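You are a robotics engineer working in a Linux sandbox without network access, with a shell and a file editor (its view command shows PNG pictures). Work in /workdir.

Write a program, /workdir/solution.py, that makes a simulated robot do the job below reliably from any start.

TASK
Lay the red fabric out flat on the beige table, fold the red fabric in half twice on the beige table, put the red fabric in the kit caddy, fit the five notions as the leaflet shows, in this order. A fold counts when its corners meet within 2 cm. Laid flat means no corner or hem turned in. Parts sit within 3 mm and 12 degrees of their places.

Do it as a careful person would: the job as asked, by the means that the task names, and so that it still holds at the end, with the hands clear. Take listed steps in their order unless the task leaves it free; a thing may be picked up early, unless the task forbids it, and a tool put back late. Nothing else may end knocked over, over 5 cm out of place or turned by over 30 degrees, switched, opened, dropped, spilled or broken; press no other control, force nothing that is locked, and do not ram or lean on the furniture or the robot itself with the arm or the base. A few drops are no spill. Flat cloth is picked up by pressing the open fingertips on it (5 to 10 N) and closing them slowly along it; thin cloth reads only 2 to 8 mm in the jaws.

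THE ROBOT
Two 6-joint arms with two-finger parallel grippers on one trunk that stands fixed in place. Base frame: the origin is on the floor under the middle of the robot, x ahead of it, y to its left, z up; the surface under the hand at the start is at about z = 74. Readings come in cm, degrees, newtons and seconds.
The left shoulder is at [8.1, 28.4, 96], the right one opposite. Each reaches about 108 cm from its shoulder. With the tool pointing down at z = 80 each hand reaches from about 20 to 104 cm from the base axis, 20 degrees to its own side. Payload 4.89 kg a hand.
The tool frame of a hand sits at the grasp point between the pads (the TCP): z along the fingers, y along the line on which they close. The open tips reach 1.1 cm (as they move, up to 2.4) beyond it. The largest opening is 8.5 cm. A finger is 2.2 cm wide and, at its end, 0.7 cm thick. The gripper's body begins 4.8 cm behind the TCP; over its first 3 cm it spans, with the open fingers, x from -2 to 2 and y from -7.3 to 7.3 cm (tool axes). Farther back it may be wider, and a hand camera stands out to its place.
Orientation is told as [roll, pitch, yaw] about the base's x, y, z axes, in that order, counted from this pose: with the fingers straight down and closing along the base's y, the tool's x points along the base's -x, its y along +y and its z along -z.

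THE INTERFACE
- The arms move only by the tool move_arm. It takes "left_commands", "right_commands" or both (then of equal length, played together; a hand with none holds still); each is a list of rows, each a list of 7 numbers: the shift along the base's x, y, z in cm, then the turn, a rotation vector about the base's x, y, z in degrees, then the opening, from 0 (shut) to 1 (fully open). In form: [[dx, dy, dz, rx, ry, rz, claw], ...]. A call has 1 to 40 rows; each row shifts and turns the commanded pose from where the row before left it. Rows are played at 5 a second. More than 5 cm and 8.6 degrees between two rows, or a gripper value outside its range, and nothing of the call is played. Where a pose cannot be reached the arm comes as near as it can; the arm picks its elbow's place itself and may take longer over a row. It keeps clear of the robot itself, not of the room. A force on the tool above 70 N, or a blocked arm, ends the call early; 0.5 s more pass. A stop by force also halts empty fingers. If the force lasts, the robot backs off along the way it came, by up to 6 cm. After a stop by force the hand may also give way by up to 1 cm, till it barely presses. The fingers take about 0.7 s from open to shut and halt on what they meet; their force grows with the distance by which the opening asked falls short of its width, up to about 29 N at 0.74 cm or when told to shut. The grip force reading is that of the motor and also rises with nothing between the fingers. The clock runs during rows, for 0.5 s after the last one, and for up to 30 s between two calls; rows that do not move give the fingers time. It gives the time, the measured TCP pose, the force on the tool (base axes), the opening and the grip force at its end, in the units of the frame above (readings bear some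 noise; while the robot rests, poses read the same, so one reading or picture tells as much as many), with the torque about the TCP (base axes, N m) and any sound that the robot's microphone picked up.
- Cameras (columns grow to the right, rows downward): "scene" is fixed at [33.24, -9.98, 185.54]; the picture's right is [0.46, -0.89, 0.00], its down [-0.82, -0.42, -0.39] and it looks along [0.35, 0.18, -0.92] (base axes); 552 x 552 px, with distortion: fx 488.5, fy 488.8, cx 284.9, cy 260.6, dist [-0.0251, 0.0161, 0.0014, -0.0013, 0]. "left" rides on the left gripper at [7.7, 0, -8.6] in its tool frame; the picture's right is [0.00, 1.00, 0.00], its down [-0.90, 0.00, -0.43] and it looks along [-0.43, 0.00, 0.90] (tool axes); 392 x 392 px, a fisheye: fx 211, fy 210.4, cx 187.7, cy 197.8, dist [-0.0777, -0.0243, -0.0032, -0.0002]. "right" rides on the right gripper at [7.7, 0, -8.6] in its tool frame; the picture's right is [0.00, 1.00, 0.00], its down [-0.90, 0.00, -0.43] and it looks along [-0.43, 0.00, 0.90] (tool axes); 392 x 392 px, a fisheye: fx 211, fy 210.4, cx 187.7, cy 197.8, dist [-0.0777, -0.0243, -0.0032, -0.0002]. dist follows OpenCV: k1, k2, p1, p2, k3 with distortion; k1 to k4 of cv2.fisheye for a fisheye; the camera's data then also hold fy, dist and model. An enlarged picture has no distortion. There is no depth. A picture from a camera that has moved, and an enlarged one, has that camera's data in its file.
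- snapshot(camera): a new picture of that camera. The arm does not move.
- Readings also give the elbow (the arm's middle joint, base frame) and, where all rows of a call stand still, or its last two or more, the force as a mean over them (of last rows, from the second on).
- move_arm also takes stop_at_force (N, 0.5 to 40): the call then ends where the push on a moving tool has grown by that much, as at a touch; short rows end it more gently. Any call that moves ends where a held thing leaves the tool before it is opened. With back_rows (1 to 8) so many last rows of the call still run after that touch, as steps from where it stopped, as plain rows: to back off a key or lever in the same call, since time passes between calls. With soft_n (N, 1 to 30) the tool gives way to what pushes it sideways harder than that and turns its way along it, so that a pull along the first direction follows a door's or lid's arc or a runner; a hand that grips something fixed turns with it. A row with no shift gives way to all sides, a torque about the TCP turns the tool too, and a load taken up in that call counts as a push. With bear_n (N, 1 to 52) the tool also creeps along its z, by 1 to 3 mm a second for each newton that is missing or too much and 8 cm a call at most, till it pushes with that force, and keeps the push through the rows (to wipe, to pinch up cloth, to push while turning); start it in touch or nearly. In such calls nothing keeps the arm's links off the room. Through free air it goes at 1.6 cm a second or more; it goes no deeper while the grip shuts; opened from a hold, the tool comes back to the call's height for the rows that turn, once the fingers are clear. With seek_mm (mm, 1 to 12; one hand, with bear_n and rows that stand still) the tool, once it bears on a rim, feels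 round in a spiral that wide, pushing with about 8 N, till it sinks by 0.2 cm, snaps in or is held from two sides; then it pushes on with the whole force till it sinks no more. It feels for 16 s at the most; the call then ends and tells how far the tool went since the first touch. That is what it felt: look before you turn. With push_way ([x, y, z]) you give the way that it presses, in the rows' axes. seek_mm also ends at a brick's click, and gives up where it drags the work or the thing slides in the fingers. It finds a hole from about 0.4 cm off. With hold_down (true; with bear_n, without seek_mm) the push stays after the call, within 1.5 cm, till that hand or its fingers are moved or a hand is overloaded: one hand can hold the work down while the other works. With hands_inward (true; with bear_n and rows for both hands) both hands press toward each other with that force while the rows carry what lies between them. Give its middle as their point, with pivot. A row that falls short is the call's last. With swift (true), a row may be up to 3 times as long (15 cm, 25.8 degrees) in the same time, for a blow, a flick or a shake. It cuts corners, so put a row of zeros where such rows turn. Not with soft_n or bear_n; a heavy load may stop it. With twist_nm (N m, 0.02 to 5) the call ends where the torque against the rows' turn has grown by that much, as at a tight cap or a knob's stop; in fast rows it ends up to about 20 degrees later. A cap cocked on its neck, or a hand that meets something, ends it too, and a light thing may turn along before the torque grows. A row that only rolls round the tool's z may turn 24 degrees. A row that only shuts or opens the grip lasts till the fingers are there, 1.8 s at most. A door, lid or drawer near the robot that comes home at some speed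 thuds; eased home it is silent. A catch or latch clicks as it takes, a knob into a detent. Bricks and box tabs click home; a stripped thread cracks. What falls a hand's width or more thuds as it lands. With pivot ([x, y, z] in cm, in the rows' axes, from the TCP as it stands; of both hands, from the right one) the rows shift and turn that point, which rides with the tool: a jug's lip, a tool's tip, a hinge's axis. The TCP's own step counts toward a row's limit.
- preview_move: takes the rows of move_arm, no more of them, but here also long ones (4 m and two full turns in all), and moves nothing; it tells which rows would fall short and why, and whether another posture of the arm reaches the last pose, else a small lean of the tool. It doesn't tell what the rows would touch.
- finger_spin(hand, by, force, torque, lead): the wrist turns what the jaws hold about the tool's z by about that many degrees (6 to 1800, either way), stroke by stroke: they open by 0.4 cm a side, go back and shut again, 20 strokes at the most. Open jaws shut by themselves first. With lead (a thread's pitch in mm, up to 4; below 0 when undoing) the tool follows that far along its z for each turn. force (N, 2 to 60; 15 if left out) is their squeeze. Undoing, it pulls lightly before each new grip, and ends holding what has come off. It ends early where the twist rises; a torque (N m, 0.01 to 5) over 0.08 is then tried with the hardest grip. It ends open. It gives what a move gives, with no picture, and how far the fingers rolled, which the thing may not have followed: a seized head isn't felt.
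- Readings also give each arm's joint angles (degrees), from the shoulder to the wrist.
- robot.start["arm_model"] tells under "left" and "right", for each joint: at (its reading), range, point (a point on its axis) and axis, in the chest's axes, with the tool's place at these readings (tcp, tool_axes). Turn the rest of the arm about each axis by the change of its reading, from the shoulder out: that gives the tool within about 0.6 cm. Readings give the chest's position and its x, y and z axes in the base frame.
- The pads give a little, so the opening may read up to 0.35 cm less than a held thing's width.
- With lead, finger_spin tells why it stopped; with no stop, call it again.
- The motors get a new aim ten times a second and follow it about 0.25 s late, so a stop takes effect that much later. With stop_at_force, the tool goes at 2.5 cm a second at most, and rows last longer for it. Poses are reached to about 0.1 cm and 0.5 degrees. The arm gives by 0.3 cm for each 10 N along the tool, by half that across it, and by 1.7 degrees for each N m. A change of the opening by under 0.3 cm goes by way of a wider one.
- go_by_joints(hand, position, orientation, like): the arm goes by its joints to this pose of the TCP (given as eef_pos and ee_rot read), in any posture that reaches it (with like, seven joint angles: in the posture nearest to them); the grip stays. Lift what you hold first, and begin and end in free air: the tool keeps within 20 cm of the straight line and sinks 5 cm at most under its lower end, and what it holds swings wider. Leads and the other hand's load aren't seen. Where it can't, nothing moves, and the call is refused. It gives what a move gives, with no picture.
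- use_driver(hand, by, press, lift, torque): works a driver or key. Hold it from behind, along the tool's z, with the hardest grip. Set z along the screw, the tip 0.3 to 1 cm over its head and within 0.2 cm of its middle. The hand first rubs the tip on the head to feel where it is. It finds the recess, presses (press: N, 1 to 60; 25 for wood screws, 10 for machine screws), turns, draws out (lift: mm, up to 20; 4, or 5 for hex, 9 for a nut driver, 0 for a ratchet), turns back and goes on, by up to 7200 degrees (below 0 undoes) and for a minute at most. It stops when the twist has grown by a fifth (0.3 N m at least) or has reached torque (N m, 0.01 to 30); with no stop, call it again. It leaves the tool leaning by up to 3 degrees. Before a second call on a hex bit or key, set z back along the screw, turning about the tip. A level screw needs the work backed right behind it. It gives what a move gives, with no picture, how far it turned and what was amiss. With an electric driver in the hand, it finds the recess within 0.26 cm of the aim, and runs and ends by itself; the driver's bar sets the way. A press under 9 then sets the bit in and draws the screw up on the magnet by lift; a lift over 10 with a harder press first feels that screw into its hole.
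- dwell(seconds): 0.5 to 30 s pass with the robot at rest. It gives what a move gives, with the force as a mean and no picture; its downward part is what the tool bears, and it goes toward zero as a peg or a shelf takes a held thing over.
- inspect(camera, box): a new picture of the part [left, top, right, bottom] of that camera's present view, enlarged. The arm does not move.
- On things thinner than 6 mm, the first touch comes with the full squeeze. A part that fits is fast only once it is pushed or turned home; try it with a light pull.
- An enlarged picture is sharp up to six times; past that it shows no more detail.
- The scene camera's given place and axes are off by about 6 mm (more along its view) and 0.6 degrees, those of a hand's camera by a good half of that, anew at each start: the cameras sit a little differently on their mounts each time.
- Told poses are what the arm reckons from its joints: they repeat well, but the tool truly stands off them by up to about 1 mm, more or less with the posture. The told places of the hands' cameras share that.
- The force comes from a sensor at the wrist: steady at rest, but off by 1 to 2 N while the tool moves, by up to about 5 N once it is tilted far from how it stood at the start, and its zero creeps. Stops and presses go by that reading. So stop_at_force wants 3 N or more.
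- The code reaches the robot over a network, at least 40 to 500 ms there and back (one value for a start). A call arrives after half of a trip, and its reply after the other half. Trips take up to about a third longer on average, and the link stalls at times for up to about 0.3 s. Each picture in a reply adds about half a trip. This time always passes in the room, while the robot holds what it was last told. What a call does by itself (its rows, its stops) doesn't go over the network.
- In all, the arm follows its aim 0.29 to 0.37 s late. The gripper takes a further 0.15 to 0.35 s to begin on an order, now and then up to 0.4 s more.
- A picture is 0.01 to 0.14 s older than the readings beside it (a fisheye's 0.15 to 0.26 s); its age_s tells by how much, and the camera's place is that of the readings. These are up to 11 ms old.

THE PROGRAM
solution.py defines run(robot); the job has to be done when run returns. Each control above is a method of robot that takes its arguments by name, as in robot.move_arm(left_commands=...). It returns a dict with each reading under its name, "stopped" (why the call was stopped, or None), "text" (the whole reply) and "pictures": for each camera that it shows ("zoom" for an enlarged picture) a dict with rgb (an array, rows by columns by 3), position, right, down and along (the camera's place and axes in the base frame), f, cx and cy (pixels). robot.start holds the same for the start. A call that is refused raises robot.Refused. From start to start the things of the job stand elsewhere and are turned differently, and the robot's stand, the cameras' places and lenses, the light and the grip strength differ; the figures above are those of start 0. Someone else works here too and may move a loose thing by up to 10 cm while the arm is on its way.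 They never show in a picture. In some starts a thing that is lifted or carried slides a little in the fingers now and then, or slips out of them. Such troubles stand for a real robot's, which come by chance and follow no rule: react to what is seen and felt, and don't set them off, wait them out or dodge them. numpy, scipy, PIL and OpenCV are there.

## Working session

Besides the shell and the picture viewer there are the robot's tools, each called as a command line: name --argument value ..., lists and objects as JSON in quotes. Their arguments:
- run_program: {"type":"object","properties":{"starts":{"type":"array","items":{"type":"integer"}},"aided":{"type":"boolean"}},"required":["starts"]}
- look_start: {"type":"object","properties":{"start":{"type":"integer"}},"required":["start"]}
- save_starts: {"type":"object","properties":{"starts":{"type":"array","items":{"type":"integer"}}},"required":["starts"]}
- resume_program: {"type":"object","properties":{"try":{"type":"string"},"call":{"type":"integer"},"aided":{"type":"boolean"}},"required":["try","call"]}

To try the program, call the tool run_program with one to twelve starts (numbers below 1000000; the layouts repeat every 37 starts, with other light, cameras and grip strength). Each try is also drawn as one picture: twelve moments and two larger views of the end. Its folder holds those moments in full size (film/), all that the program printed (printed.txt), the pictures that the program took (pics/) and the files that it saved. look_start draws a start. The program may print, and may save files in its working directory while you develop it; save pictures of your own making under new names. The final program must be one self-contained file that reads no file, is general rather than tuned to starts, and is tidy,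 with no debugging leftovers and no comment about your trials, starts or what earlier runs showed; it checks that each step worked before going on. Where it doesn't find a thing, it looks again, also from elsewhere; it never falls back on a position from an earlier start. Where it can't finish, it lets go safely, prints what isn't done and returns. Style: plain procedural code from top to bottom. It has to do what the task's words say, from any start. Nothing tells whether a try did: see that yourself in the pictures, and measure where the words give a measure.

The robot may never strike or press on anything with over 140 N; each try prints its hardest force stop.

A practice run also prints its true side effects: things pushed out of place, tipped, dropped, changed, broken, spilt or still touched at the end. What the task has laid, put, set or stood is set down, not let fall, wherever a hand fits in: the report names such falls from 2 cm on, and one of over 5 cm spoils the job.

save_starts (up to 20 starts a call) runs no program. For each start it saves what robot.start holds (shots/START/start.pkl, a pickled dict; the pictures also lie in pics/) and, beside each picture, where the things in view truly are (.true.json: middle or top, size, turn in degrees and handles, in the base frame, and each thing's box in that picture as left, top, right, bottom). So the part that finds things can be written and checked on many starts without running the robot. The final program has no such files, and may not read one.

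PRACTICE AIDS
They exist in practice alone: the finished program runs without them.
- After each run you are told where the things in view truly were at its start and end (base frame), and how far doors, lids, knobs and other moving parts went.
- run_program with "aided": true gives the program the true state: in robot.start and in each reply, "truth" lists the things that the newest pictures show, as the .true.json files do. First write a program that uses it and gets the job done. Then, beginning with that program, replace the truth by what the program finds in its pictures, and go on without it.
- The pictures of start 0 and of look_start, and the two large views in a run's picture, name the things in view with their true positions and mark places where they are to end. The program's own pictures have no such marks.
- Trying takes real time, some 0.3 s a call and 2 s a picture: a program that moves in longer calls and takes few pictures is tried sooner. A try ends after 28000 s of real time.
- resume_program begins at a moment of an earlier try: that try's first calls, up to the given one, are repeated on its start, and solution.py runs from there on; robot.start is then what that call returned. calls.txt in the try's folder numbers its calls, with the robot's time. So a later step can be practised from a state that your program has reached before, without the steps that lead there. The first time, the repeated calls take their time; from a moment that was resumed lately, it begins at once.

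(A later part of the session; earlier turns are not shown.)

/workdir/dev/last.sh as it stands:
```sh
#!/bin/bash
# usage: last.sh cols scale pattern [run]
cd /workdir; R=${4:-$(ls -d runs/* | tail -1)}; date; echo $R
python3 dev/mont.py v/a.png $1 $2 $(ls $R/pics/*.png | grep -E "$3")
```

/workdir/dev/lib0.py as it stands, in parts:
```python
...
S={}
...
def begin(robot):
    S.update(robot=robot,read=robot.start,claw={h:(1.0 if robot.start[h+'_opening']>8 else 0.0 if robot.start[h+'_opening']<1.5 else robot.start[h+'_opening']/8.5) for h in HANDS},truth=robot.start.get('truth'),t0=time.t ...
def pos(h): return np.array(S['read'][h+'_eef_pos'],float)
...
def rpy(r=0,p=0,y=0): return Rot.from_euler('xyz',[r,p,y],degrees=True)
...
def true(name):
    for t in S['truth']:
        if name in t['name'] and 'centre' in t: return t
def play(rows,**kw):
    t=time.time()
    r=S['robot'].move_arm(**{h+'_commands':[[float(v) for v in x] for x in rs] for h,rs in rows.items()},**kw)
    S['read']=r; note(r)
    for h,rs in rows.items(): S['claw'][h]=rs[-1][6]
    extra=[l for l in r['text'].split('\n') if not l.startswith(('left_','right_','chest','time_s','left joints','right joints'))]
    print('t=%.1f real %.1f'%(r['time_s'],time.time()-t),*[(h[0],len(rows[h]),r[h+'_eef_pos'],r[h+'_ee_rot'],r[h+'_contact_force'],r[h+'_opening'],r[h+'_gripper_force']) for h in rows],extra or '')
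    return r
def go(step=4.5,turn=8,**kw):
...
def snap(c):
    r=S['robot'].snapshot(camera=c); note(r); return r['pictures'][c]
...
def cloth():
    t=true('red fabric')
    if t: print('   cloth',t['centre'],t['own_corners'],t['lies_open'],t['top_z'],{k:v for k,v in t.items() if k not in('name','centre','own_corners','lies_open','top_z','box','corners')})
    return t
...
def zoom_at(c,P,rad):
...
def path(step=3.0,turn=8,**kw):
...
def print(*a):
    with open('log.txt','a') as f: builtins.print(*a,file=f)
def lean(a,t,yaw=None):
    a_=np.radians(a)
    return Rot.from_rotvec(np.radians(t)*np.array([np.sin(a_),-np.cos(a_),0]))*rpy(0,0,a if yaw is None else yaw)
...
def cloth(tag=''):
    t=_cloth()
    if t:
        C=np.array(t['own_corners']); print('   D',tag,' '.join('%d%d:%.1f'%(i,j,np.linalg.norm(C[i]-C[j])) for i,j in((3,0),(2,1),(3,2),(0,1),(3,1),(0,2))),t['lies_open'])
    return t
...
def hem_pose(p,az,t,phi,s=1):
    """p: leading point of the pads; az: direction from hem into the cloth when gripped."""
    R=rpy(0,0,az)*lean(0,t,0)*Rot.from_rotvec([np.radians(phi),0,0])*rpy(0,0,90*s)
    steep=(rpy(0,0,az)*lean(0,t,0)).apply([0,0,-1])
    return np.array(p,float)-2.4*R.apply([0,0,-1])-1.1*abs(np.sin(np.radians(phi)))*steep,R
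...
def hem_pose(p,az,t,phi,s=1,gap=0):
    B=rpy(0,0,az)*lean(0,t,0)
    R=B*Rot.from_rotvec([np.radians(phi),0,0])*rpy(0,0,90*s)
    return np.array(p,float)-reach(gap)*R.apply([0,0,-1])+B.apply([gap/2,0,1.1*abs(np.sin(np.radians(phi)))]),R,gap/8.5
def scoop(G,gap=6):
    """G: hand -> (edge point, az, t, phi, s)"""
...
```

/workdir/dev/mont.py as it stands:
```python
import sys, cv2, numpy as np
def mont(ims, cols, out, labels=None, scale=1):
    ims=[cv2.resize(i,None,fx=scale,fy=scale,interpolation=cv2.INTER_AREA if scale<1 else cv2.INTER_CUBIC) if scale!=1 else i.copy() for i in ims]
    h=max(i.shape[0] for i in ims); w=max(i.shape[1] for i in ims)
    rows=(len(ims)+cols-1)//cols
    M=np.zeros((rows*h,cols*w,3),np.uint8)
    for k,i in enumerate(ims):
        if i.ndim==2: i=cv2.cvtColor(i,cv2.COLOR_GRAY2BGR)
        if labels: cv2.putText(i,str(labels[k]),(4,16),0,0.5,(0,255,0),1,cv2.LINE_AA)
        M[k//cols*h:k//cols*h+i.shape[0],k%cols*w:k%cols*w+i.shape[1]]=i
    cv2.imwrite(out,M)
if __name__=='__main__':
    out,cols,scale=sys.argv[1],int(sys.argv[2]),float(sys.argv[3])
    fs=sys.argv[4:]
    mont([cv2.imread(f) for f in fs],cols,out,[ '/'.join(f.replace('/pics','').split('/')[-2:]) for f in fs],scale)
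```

resume_program --try "018_start1" --call 74 --aided true

```text
start 1: the program ran to its end; ended at 203 s after 21 calls; force stops 0; side effects: none; picture: runs/020_start1/film.png
truly, at the start (base frame, cm): red fabric middle [60.2, -6.3, 76.2], its own corners [[67.5, -11.2, 74.6], [58.5, 4.8, 74.6], [62.2, -9.7, 78.7], [61.6, -21.8, 74.1]], 20% lying open; beige table top [81.5, 32.0, 74.0], turned 90.0 degrees; kit caddy top [70.3, 35.0, 75.1], turned -90.0 degrees; fabric glue pen middle [53.1, 55.3, 77.6], turned -159.0 degrees; round tape measure middle [45.8, 40.8, 75.4], turned -90.0 degrees; brass thimble middle [47.3, 64.6, 75.1], turned 3.0 degrees; pincushion middle [43.0, 26.6, 76.3], turned -43.0 degrees; chalk liner middle [48.3, 33.8, 77.3], turned 168.0 degrees; kit caddy middle [66.2, 35.0, 76.0], turned -90.0 degrees; black class mat middle [61.0, 35.0, 74.1], turned -90.0 degrees
truly, at the end (base frame, cm): red fabric middle [66.9, 24.3, 75.4], its own corners [[77.3, 44.7, 75.1], [69.6, 5.5, 74.1], [69.1, 5.0, 74.0], [77.3, 44.4, 76.0]], 47% lying open; beige table top [81.5, 32.0, 74.0], turned 90.0 degrees; kit caddy top [70.3, 35.0, 75.1], turned -90.0 degrees; fabric glue pen middle [53.1, 55.3, 77.6], turned -159.0 degrees; round tape measure middle [45.8, 40.8, 75.4], turned -90.0 degrees; brass thimble middle [47.3, 64.6, 75.1], turned 3.0 degrees; pincushion middle [43.0, 26.6, 76.3], turned -43.0 degrees; chalk liner middle [48.3, 33.8, 77.3], turned 168.0 degrees; kit caddy middle [66.2, 35.0, 76.0], turned -90.0 degrees; black class mat middle [61.0, 35.0, 74.1], turned -90.0 degrees; leaflet middle [97.0, 12.2, 87.3], turned -81.0 degrees
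```

```bash
cd /workdir && cat runs/020_start1/log.txt | cut -c1-150; bash dev/last.sh 4 0.8 .
```

```text
t=169.4 real 1.7 ('l', 11, [60.84, 5.15, 95.03], [-0.1, 0.1, 0.0], [0.0, 0.4, 0.1], 4.97, 0.0) ('r', 11, [44.51, -14.96, 99.87], [-0.1, -45.0, 49.9], 
t=172.2 real 1.1 ('l', 5, [60.81, 3.06, 77.95], [-0.1, 0.1, -0.1], [0.1, 0.3, 0.3], 4.97, 0.1) 
t=174.7 real 2.8 ('l', 9, [60.87, 3.01, 76.46], [-0.2, 0.1, -0.1], [-0.3, 0.2, 1.9], 5.0, 0.1) ["stopped in row 9 (left hand): the force on the tool c
t=178.8 real 9.1 ('l', 16, [60.85, 0.55, 76.77], [0.2, 0.0, -0.1], [0.3, 1.3, 2.4], 0.29, 10.4) 
   cloth [60.0, -6.6, 74.7] [[65.2, 3.4, 74.3], [67.7, 3.0, 74.7], [67.4, 2.9, 74.4], [66.4, 1.0, 77.2]] 0.24 78.5 {}
   D pinched 30:4.0 21:0.4 32:3.5 01:2.6 31:3.5 02:2.3 0.24
t=183.3 real 9.8 ('l', 16, [60.81, -13.39, 100.97], [0.3, 0.0, -0.1], [0.3, 0.5, -0.6], 0.29, 9.8) 
   cloth [60.0, -10.0, 82.7] [[63.6, -9.2, 97.9], [67.4, 4.3, 74.9], [67.1, 4.0, 74.5], [66.2, -14.7, 101.4]] 0.22 101.8 {}
   D up 30:7.0 21:0.6 32:32.8 01:26.9 31:32.6 02:27.1 0.22
t=188.0 real 8.7 ('l', 13, [70.9, 24.03, 100.98], [0.1, 0.0, -0.1], [-0.2, -0.1, -0.4], 0.29, 9.8) ('r', 13, [44.48, 15.07, 105.03], [-0.1, -39.7, 39.
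t=189.3 real 2.9 ('l', 2, [70.91, 23.03, 97.52], [0.2, 0.0, -0.1], [0.1, 0.5, 0.1], 0.29, 9.9) 
   cloth [67.1, 17.5, 80.9] [[74.1, 27.2, 94.3], [68.2, 4.7, 74.4], [67.7, 4.3, 74.2], [74.6, 19.5, 97.3]] 0.27 98.0 {}
   D above 30:8.3 21:0.7 32:28.5 01:30.6 31:28.0 02:31.1 0.27
t=192.2 real 5.3 ('l', 8, [70.92, 31.92, 91.96], [0.1, 0.0, -0.1], [0.4, 0.0, 0.2], 0.29, 10.0) 
   cloth [67.1, 20.0, 78.9] [[74.5, 35.9, 88.5], [68.2, 4.7, 74.4], [67.7, 4.3, 74.1], [76.0, 29.9, 92.3]] 0.34 92.4 {}
   D touch 30:7.3 21:0.7 32:32.5 01:34.8 31:31.9 02:35.4 0.34
t=196.0 real 7.5 ('l', 12, [70.95, 42.48, 78.41], [0.1, 0.0, -0.1], [0.0, -0.1, 0.1], 0.29, 10.0) 
   cloth [66.9, 24.3, 75.6] [[76.3, 45.1, 75.1], [69.6, 5.5, 74.1], [69.1, 5.0, 74.0], [76.5, 43.1, 78.9]] 0.45 79.0 {}
   D laid 30:4.3 21:0.7 32:39.1 01:40.2 31:38.5 02:40.8 0.45
t=197.9 real 2.9 ('l', 1, [70.94, 42.46, 78.42], [0.2, 0.0, -0.1], [0.2, -0.2, 0.3], 2.56, 0.1) 
t=200.2 real 3.2 ('l', 7, [70.87, 44.98, 86.42], [0.2, 0.0, -0.1], [0.3, 0.3, -0.1], 2.56, 0.0) 
t=202.3 real 1.8 ('l', 5, [78.99, 34.95, 99.94], [0.0, 24.8, -0.2], [0.5, 1.5, -0.1], 8.48, 0.1) 
   cloth [66.9, 24.3, 75.4] [[77.3, 44.7, 75.1], [69.6, 5.5, 74.1], [69.1, 5.0, 74.0], [77.3, 44.4, 76.0]] 0.47 78.6 {}
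   D in 30:0.9 21:0.7 32:40.3 01:40.0 31:39.7 02:40.6 0.47
67.97359013557434
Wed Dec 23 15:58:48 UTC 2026
runs/020_start1
```

View /workdir/v/a.png

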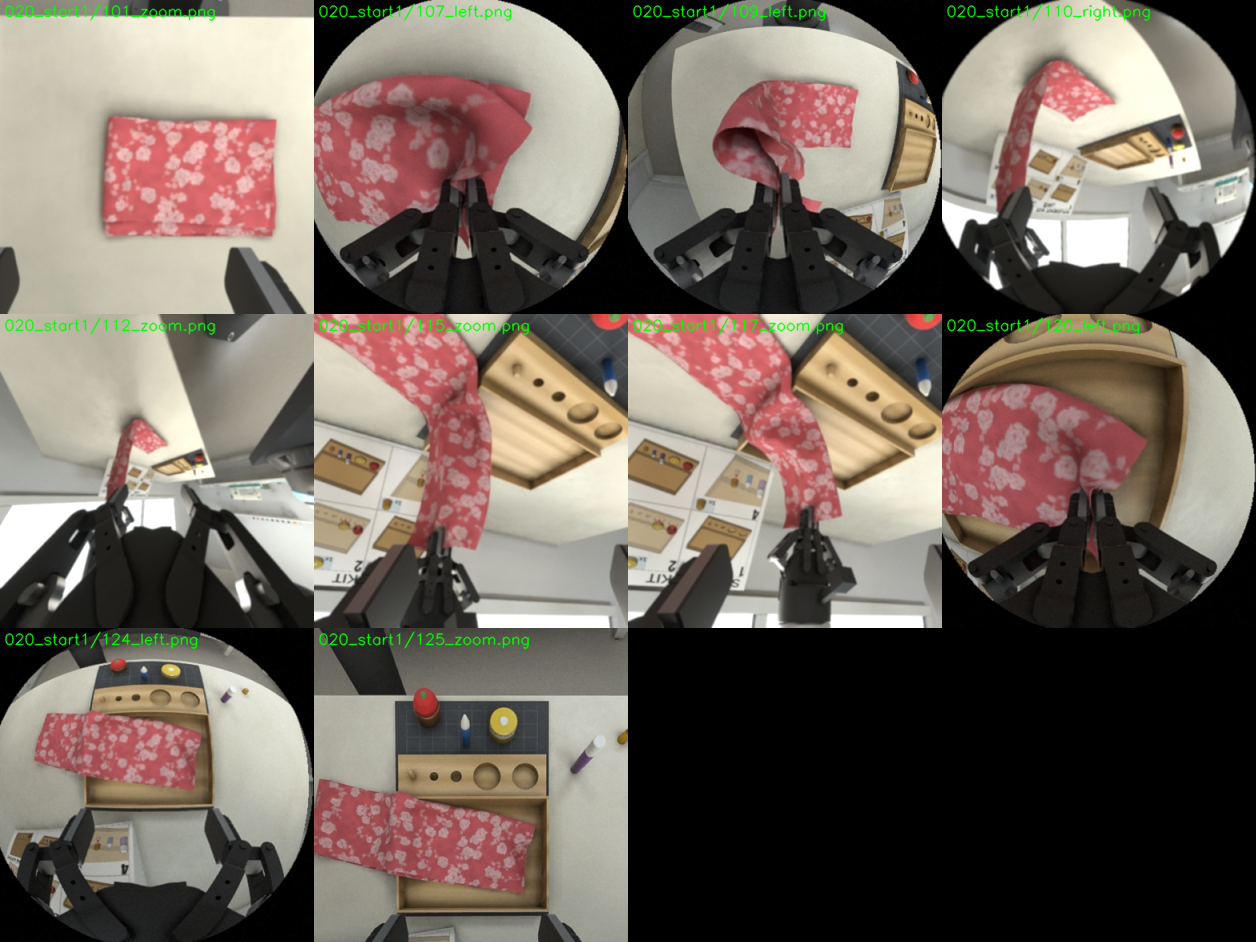

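```bash
cd /workdir && cat > dev/e.py <<'E'
def run(robot):
    begin(robot); S['claw']['right']=1; S['claw']['left']=0.25
    x0=39.5; y0=-39
    x=60.2; yc=4.2-9; Y=2
    path(step=4.5,right=[([x0+10,-35,100],rpy(),1)],left=[([x,5,95],rpy(0,0,-180),1)])
    path(step=4.5,left=[[x,yc,84],[x,yc,77]])
    go(step=0.3,stop_at_force=4,left=([x,yc,74.5],))
    z=pos('left')[2]-0.1
    path(step=0.8,turn=5,left=[[x,yc,z],([x0+14,Y,z],rpy(0,0,-90)),[x0+6.4,Y,z]]); cloth('turned')
    path(step=4.5,left=[[x0+6.4,Y,86]]); snap('left'); cloth('turned')
    G={'left':([x0,Y+0.5],0,45,0,-1)}
    scoop(G); cloth('pinched')
    def W(x,y,z,az,t): return hem_pose([x,y,z],az,t,0,-1)
    path(step=2.5,left=[W(x0+1,Y,80,0,30),W(x0+6,Y,90,0,10),W(x0+16,Y,101,0,0)])
    snap('left'); cloth('up')
    X=70.3-0.5
    path(step=3,left=[W(X,20,101,60,0),W(X,46,100,90,0)],right=[pos('right'),([x0+5,10,105],lean(40,40,40))])
    path(step=2,left=[W(X,47,95.5,90,0)]); zoom_at('right',[X,38,85],22); cloth('above')
    path(step=1.5,left=[W(X,43,93,90,5),W(X,38,90,90,15)]); zoom_at('right',[X,38,85],22); cloth('touch')
    path(step=1.5,left=[W(X,31,83.5,90,25),W(X,27,76.2,90,25)]); snap('left'); cloth('laid')
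    play({'left':[[0]*6+[0.25]]})
    path(step=1.5,left=[pos('left')+[0,-2,0.7],pos('left')+[0,-4,3],pos('left')+[0,-4,8]])
    path(step=4.5,left=[([X+8,35,100],rpy(0,25,0),1)])
    zoom_at('left',[66.2,35,76],19); cloth('in')
    print(time.time()-S['t0'])
E
sed -i 's/rpy(0,0,-180),1/rpy(0,0,-179),1/' dev/e.py
cat dev/lib0.py dev/e.py > solution.py
```

```text
(no output)
```

resume_program --try "018_start1" --call 74 --aided true

```text
start 1: the program ran to its end; ended at 221 s after 26 calls; force stops 0; side effects: none; picture: runs/021_start1/film.png
truly, at the start (base frame, cm): red fabric middle [60.2, -6.3, 76.2], its own corners [[67.5, -11.2, 74.6], [58.5, 4.8, 74.6], [62.2, -9.7, 78.7], [61.6, -21.8, 74.1]], 20% lying open; beige table top [81.5, 32.0, 74.0], turned 90.0 degrees; kit caddy top [70.3, 35.0, 75.1], turned -90.0 degrees; fabric glue pen middle [53.1, 55.3, 77.6], turned -159.0 degrees; round tape measure middle [45.8, 40.8, 75.4], turned -90.0 degrees; brass thimble middle [47.3, 64.6, 75.1], turned 3.0 degrees; pincushion middle [43.0, 26.6, 76.3], turned -43.0 degrees; chalk liner middle [48.3, 33.8, 77.3], turned 168.0 degrees; kit caddy middle [66.2, 35.0, 76.0], turned -90.0 degrees; black class mat middle [61.0, 35.0, 74.1], turned -90.0 degrees
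truly, at the end (base frame, cm): red fabric middle [70.3, 34.7, 75.5], its own corners [[63.5, 23.3, 75.5], [62.7, 23.5, 75.7], [63.1, 24.0, 75.4], [63.4, 24.9, 75.6]], 27% lying open; beige table top [81.5, 32.0, 74.0], turned 90.0 degrees; kit caddy top [70.4, 34.8, 75.1], turned -90.0 degrees; fabric glue pen middle [53.1, 55.3, 77.6], turned -159.0 degrees; round tape measure middle [45.8, 40.8, 75.4], turned -90.0 degrees; brass thimble middle [47.3, 64.6, 75.1], turned 3.0 degrees; pincushion middle [43.0, 26.6, 76.3], turned -43.0 degrees; chalk liner middle [48.3, 33.8, 77.3], turned 168.0 degrees; kit caddy middle [66.2, 34.8, 76.0], turned -90.0 degrees; black class mat middle [61.0, 35.0, 74.1], turned -90.0 degrees; leaflet middle [97.0, 12.2, 87.3], turned -81.0 degrees
```

```bash
cd /workdir && cat runs/021_start1/log.txt | cut -c1-150; bash dev/last.sh 4 0.8 .
```

```text
t=170.9 real 2.4 ('l', 23, [60.28, 5.0, 94.98], [-0.1, -0.2, -179.3], [0.2, 0.4, 0.1], 8.51, 0.0) ('r', 23, [49.41, -34.98, 99.96], [0.1, 0.0, 0.0], [
t=173.0 real 0.9 ('l', 6, [60.18, -4.83, 76.99], [-0.1, -0.2, -179.2], [0.2, 0.0, 0.5], 8.51, 0.1) 
t=175.4 real 2.8 ('l', 9, [60.26, -4.86, 75.47], [0.0, -0.2, -179.2], [-0.2, 0.7, 1.9], 8.51, 0.0) ["stopped in row 8 (left hand): the force on the to
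t=182.1 real 11.1 ('l', 29, [45.93, 2.1, 75.41], [0.4, 0.3, -89.8], [1.5, 0.2, 3.4], 8.57, 0.8) 
   cloth [47.8, 2.0, 74.5] [[36.6, 9.0, 74.5], [37.1, 9.9, 74.8], [37.4, 9.5, 74.5], [37.7, 8.6, 74.6]] 0.26 76.9 {}
   D turned 30:1.2 21:0.6 32:1.0 01:1.1 31:1.4 02:0.9 0.26
t=183.6 real 2.4 ('l', 3, [45.83, 2.03, 85.94], [0.3, 0.3, -89.9], [0.3, 0.2, -0.2], 8.51, 0.1) 
   cloth [47.7, 2.0, 74.5] [[36.5, 9.0, 74.3], [37.0, 9.9, 74.5], [37.3, 9.5, 74.3], [37.6, 8.7, 74.6]] 0.26 76.9 {}
   D turned 30:1.2 21:0.5 32:0.9 01:1.0 31:1.3 02:0.9 0.26
t=186.3 real 1.4 ('l', 7, [35.8, 2.5, 80.39], [44.9, 0.0, -90.0], [0.0, 0.0, 0.0], 6.05, 0.0) 
t=189.3 real 3.4 ('l', 11, [39.85, 2.53, 78.09], [44.9, 0.0, -90.0], [-0.7, -0.3, -0.4], 6.05, 0.0) 
t=193.2 real 5.9 ('l', 10, [37.41, 2.47, 76.53], [45.4, -0.1, -90.0], [0.8, -0.7, 3.5], 0.4, 24.9) 
   cloth [47.4, 2.0, 74.7] [[36.4, 8.8, 76.0], [36.8, 9.7, 75.9], [37.1, 9.3, 75.4], [37.4, 8.7, 75.5]] 0.25 77.1 {}
   D pinched 30:1.1 21:0.7 32:0.7 01:1.0 31:1.2 02:1.0 0.25
t=197.7 real 11.3 ('l', 15, [55.52, 2.04, 103.24], [-0.6, -0.1, -90.1], [0.3, 0.0, -0.7], 0.32, 25.3) 
   cloth [55.5, 1.7, 92.2] [[57.0, 8.3, 103.4], [57.1, 8.9, 102.8], [56.3, 8.7, 102.1], [56.9, 8.1, 102.4]] 0.05 103.8 {}
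   D up 30:1.0 21:1.1 32:0.9 01:0.9 31:0.9 02:1.5 0.05
t=203.8 real 14.0 ('l', 24, [69.72, 45.92, 102.49], [0.1, -0.1, -0.2], [0.1, -0.1, 0.1], 0.32, 24.4) ('r', 24, [44.42, 9.98, 105.11], [-0.2, -40.0, 40
t=205.3 real 3.5 ('l', 3, [69.79, 46.98, 97.86], [0.1, -0.1, 0.2], [0.0, 0.0, -0.2], 0.32, 25.1) 
   cloth [70.2, 46.7, 86.9] [[63.6, 48.3, 98.2], [63.1, 48.8, 97.5], [63.3, 48.0, 96.8], [64.6, 50.0, 96.8]] 0.05 98.5 {}
   D above 30:2.4 21:1.1 32:2.4 01:1.0 31:2.0 02:1.5 0.05
t=208.9 real 6.8 ('l', 9, [69.8, 37.43, 92.32], [15.0, 0.0, 0.0], [0.7, 0.7, -0.1], 0.32, 24.5) 
   cloth [70.3, 40.2, 82.3] [[63.4, 37.4, 92.7], [62.7, 37.9, 92.2], [63.1, 37.5, 91.3], [63.5, 38.8, 91.9]] 0.14 93.0 {}
   D touch 30:1.6 21:1.1 32:1.5 01:1.0 31:1.2 02:1.4 0.14
t=212.8 real 9.8 ('l', 13, [69.84, 25.88, 78.48], [25.3, 0.1, 0.1], [0.7, 1.8, 4.1], 0.4, 25.1) 
   cloth [70.2, 35.0, 75.8] [[63.6, 24.9, 78.6], [63.0, 24.6, 78.1], [63.3, 25.0, 77.3], [63.5, 25.9, 77.8]] 0.25 79.1 {}
   D laid 30:1.3 21:0.9 32:1.0 01:0.8 31:1.4 02:1.3 0.25
t=214.7 real 3.4 ('l', 1, [69.81, 25.96, 78.33], [24.8, 0.3, 0.1], [0.4, 0.7, -0.1], 2.09, 0.1) 
t=217.4 real 4.5 ('l', 9, [69.79, 21.91, 86.35], [24.8, 0.3, 0.1], [0.5, 0.4, -0.6], 2.09, 0.1) 
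t=219.4 real 0.9 ('l', 5, [77.82, 35.05, 99.93], [0.3, 24.9, 0.4], [0.2, 1.2, -0.6], 8.51, 0.0) 
   cloth [70.3, 34.7, 75.5] [[63.5, 23.3, 75.5], [62.7, 23.5, 75.7], [63.1, 24.0, 75.4], [63.4, 24.9, 75.6]] 0.27 77.8 {}
   D in 30:1.6 21:0.7 32:1.0 01:0.8 31:1.6 02:0.8 0.27
98.29551339149475
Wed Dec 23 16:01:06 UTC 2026
runs/021_start1
```

View /workdir/v/a.png

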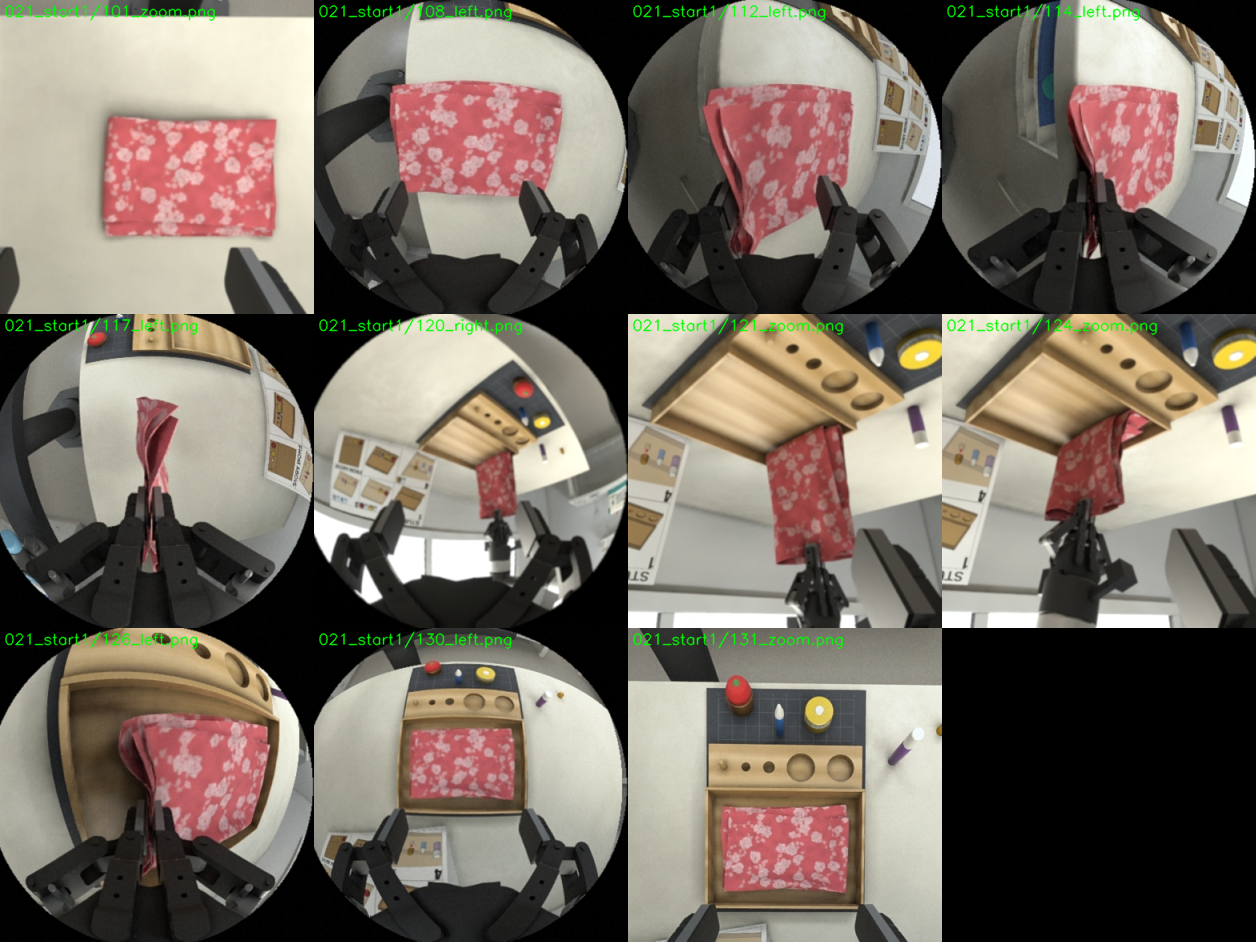

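```bash
cd /workdir && cat runs/019_start1/pics/131_zoom.json; echo; ls runs/019_start1/pics | tail -8; cat > dev/ld.py <<'E'
import json,cv2,numpy as np,os
def load(f):
    f=f.replace('.png','')
    j=json.load(open(f+'.json'))
    pic={k:(np.array(v,float) if isinstance(v,list) else v) for k,v in j.items()}
    pic['rgb']=cv2.imread(f+'.png')[...,::-1].copy()
    if os.path.exists(f+'.true.json'): pic['truth']=json.load(open(f+'.true.json'))['things']
    return pic
E
python3 - <<'E'
import sys; sys.path.insert(0,'dev')
import cv2
from mont import mont
mont([cv2.imread('runs/019_start1/pics/%s_zoom.png'%k) for k in (129,133)],2,'v/a.png',scale=2)
E
```

```text
{"position": [62.86, 35.05, 97.05], "right": [0.0043, 1.0, 0.0013], "down": [1.0, -0.0043, 0.0051], "along": [0.0052, 0.0013, -1.0], "f": 313.1, "cx": 201.1, "cy": 363.7, "age_s": 0.242}
127_zoom.json
127_zoom.png
129_zoom.json
129_zoom.png
131_zoom.json
131_zoom.png
133_zoom.json
133_zoom.png
```

View /workdir/v/a.png

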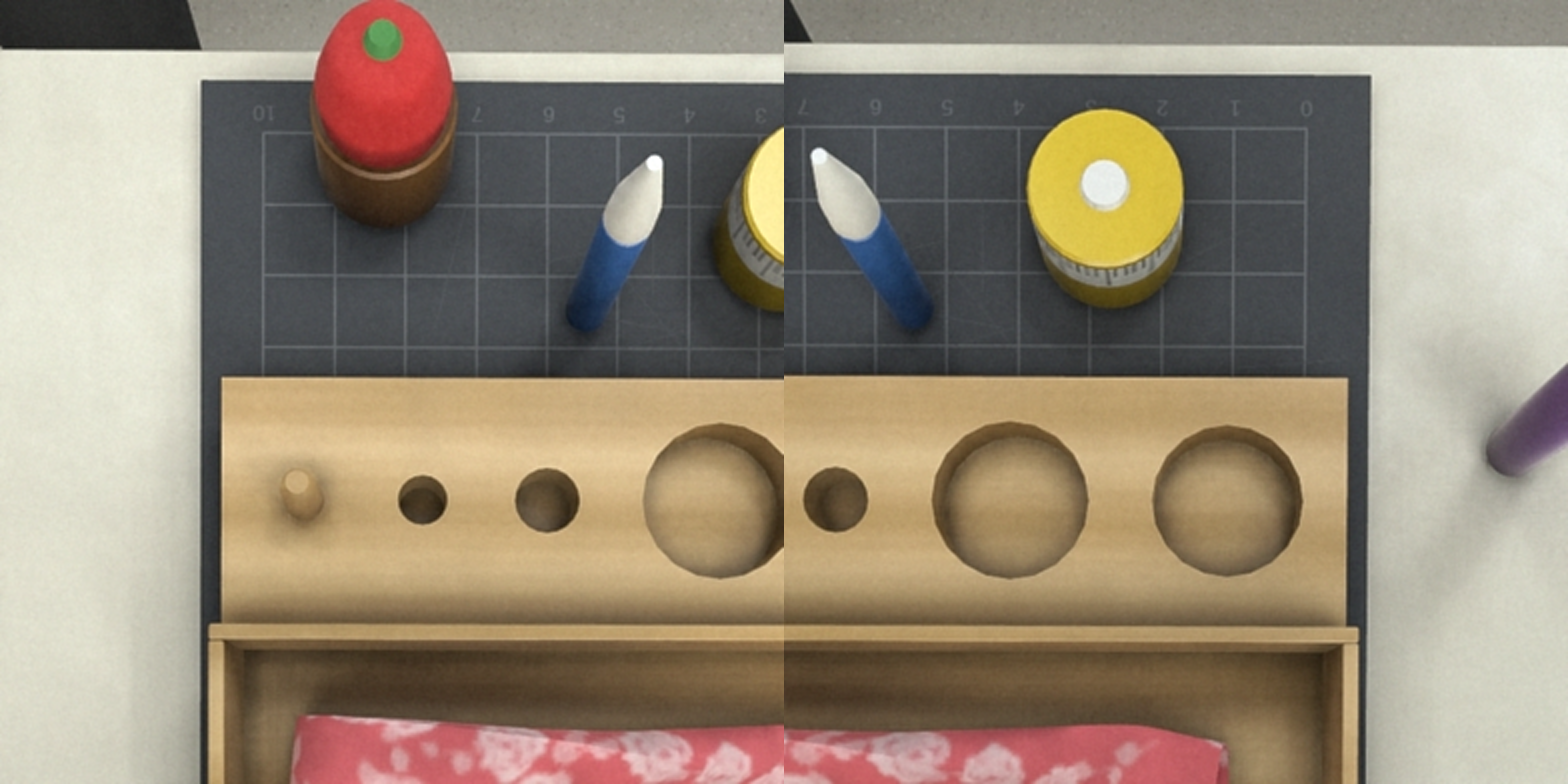

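```bash
cd /workdir && cat > /tmp/t.py <<'E'
import sys; sys.path.insert(0,'dev')
from ld import *
np.set_printoptions(precision=2,suppress=True)
A=load('runs/019_start1/pics/129_zoom'); B=load('runs/019_start1/pics/133_zoom'); M=load('runs/019_start1/pics/131_zoom')
def ray(p,uv):
    d=(uv[0]-p['cx'])/p['f']*p['right']+(uv[1]-p['cy'])/p['f']*p['down']+p['along']; return d/np.linalg.norm(d)
def tri(a,b):
    Ms=0;bs=0
    for p,uv in((A,a),(B,b)):
        d=ray(p,(np.array(uv)+.5)/2-.5); P=np.eye(3)-np.outer(d,d); Ms=Ms+P; bs=bs+P@p['position']
    return np.linalg.solve(Ms,bs)
def hit(p,uv,z):
    d=ray(p,(np.array(uv)+.5)/2-.5); return p['position']+d*(z-p['position'][2])/d[2]
print('pen',tri((547.5,500),(52,499)),'tape',tri((720,500),(226,500)),'chalk tip',tri((654,163),(35,156)), 'grid',tri((688,347),(234,349)))
z=tri((547.5,500),(52,499))[2]
for n,p,uv in [('strip r',A,(222,378)),('strip r2',A,(222,623)),('peg',A,(303,500)),('chalk',A,(423,500)),('c1',A,(398.5,500)),('pen1',A,(515.5,500)),('t1',B,(148.5,500)),('pin',B,(444,501)),('p1',B,(369.5,501)),('strip l',B,(564,378))]: print(n,hit(p,uv,z))
for n,p,uv,z in [('tray r',A,(209,624),77.7),('tray l',B,(575,627),77.7),('mat r',A,(202,80),74.3),('mat l',B,(587,75),74.3)]: print(n,hit(p,uv,z))
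for z in (77.5,78,78.5): print('pegtop',hit(A,(297,482),z))
for z in (74.6,75.1,75.5): print('well floor',hit(B,(226,436),z),hit(B,(444,440),z))
E
python3 /tmp/t.py
```

```text
pen [55.43 31.95 76.47] tape [55.41 37.63 76.42] chalk tip [48.05 33.75 80.56] grid [49.33 37.41 74.54]
strip r [51.47 21.27 76.47]
strip r2 [59.5  21.29 76.47]
peg [55.46 23.94 76.47]
chalk [55.45 27.87 76.47]
c1 [55.46 27.07 76.47]
pen1 [55.45 30.91 76.47]
t1 [55.44 35.11 76.47]
pin [55.44 44.75 76.47]
p1 [55.45 42.32 76.47]
strip l [51.46 48.63 76.47]
tray r [59.73 21.24 77.7 ]
tray l [59.73 48.68 77.7 ]
mat r [39.49 19.91 74.3 ]
mat l [39.52 49.97 74.3 ]
pegtop [55.27 23.91 77.5 ]
pegtop [55.47 23.99 78.  ]
pegtop [55.66 24.07 78.5 ]
well floor [52.5  37.15 74.6 ] [52.62 44.9  74.6 ]
well floor [52.73 37.28 75.1 ] [52.85 44.86 75.1 ]
well floor [52.91 37.39 75.5 ] [53.03 44.82 75.5 ]
```

```bash
cd /workdir && python3 dev/mont.py v/a.png 5 0.8 $(for i in $(seq 0 19); do echo shots/$i/pics/000_left.png; done); python3 - <<'E'
import json
for i in range(20):
    T={}
    for c in('scene','left','right'):
        for t in json.load(open(f'/workdir/shots/{i}/pics/000_{c}.true.json'))['things']:
            if 'centre' in t: T[t['name']]=t
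    c=T['kit caddy']['centre']
    print(i,c[:2],' '.join('%s(%.0f,%.0f|%d)'%(n.split()[-1][:4],t['centre'][0]-c[0],t['centre'][1]-c[1],t['yaw']) for n,t in sorted(T.items()) if n not in('kit caddy','red fabric','black class mat')))
E
```

```text
0 [71.2, 35.0] thim(-10,-23|162) line(-7,-27|-170) pen(-23,-14|-83) pinc(-12,25|153) meas(-20,6|-90)
1 [66.2, 35.0] thim(-19,30|3) line(-18,-1|168) pen(-13,20|-159) pinc(-23,-8|-43) meas(-20,6|-90)
2 [81.2, 30.0] thim(-12,24|105) line(-16,-23|-60) pen(-18,26|55) pinc(-21,-10|-168) meas(0,-22|39)
3 [71.2, 25.0] thim(-19,23|164) line(-18,-24|167) pen(-21,20|-166) pinc(-20,-7|-90) meas(-20,6|-90)
4 [76.2, 25.0] thim(-11,-24|153) line(-23,-2|-179) pen(-0,18|174) pinc(-25,-10|175) meas(-23,14|87)
5 [81.2, 40.0] thim(-7,18|150) line(-21,-1|-69) pen(-23,-19|-176) pinc(-15,-31|58) meas(-22,14|-94)
6 [71.2, 25.0] thim(-17,7|134) line(-24,8|-117) pen(-26,-1|149) pinc(-22,-8|29) meas(-11,-22|33)
7 [81.2, 30.0] thim(-19,4|-14) line(-24,1|-24) pen(-19,19|0) pinc(-21,-12|143) meas(-12,-21|121)
8 [71.2, 30.0] thim(-19,20|129) line(-26,14|100) pen(-14,22|114) pinc(-23,-9|-22) meas(-20,6|-90)
9 [66.2, 30.0] thim(-17,-1|-84) line(-5,-22|90) pen(-15,-26|109) pinc(-23,-8|-18) meas(-25,11|-107)
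10 [76.2, 30.0] thim(-19,22|93) line(-20,-10|-173) pen(-25,4|-167) pinc(-25,-3|-40) meas(-19,-26|13)
11 [76.2, 35.0] thim(-26,3|105) line(-12,-21|80) pen(-13,20|-39) pinc(-25,-8|-139) meas(-14,27|-21)
12 [76.2, 30.0] thim(-24,23|-92) line(-13,-20|21) pen(-8,-25|121) pinc(-24,-2|12) meas(-22,11|-54)
13 [66.2, 30.0] thim(-18,1|158) line(-8,24|-129) pen(-26,4|-2) pinc(-19,7|103) meas(-21,-16|48)
14 [81.2, 25.0] thim(-17,26|21) line(-20,-19|127) pen(-24,-8|140) pinc(-14,-26|-160) meas(-20,3|136)
15 [76.2, 30.0] thim(-26,3|-89) line(-17,-1|-146) pen(-20,-9|-10) pinc(-16,-32|-180) meas(-20,10|-74)
16 [86.2, 25.0] thim(-21,16|125) line(-8,-27|-139) pen(-18,24|111) pinc(-20,-7|-90) meas(-21,-16|-61)
17 [81.2, 25.0] thim(-22,28|107) line(-20,-7|-96) pen(-24,-14|66) pinc(-12,-29|141) meas(-24,6|-57)
18 [76.2, 30.0] thim(-21,-12|-60) line(-22,-7|71) pen(-24,-1|153) pinc(-14,23|-31) meas(-24,5|123)
19 [71.2, 25.0] thim(-27,-6|121) line(-23,6|-148) pen(-24,0|9) pinc(-18,20|-54) meas(-12,-24|-128)
```

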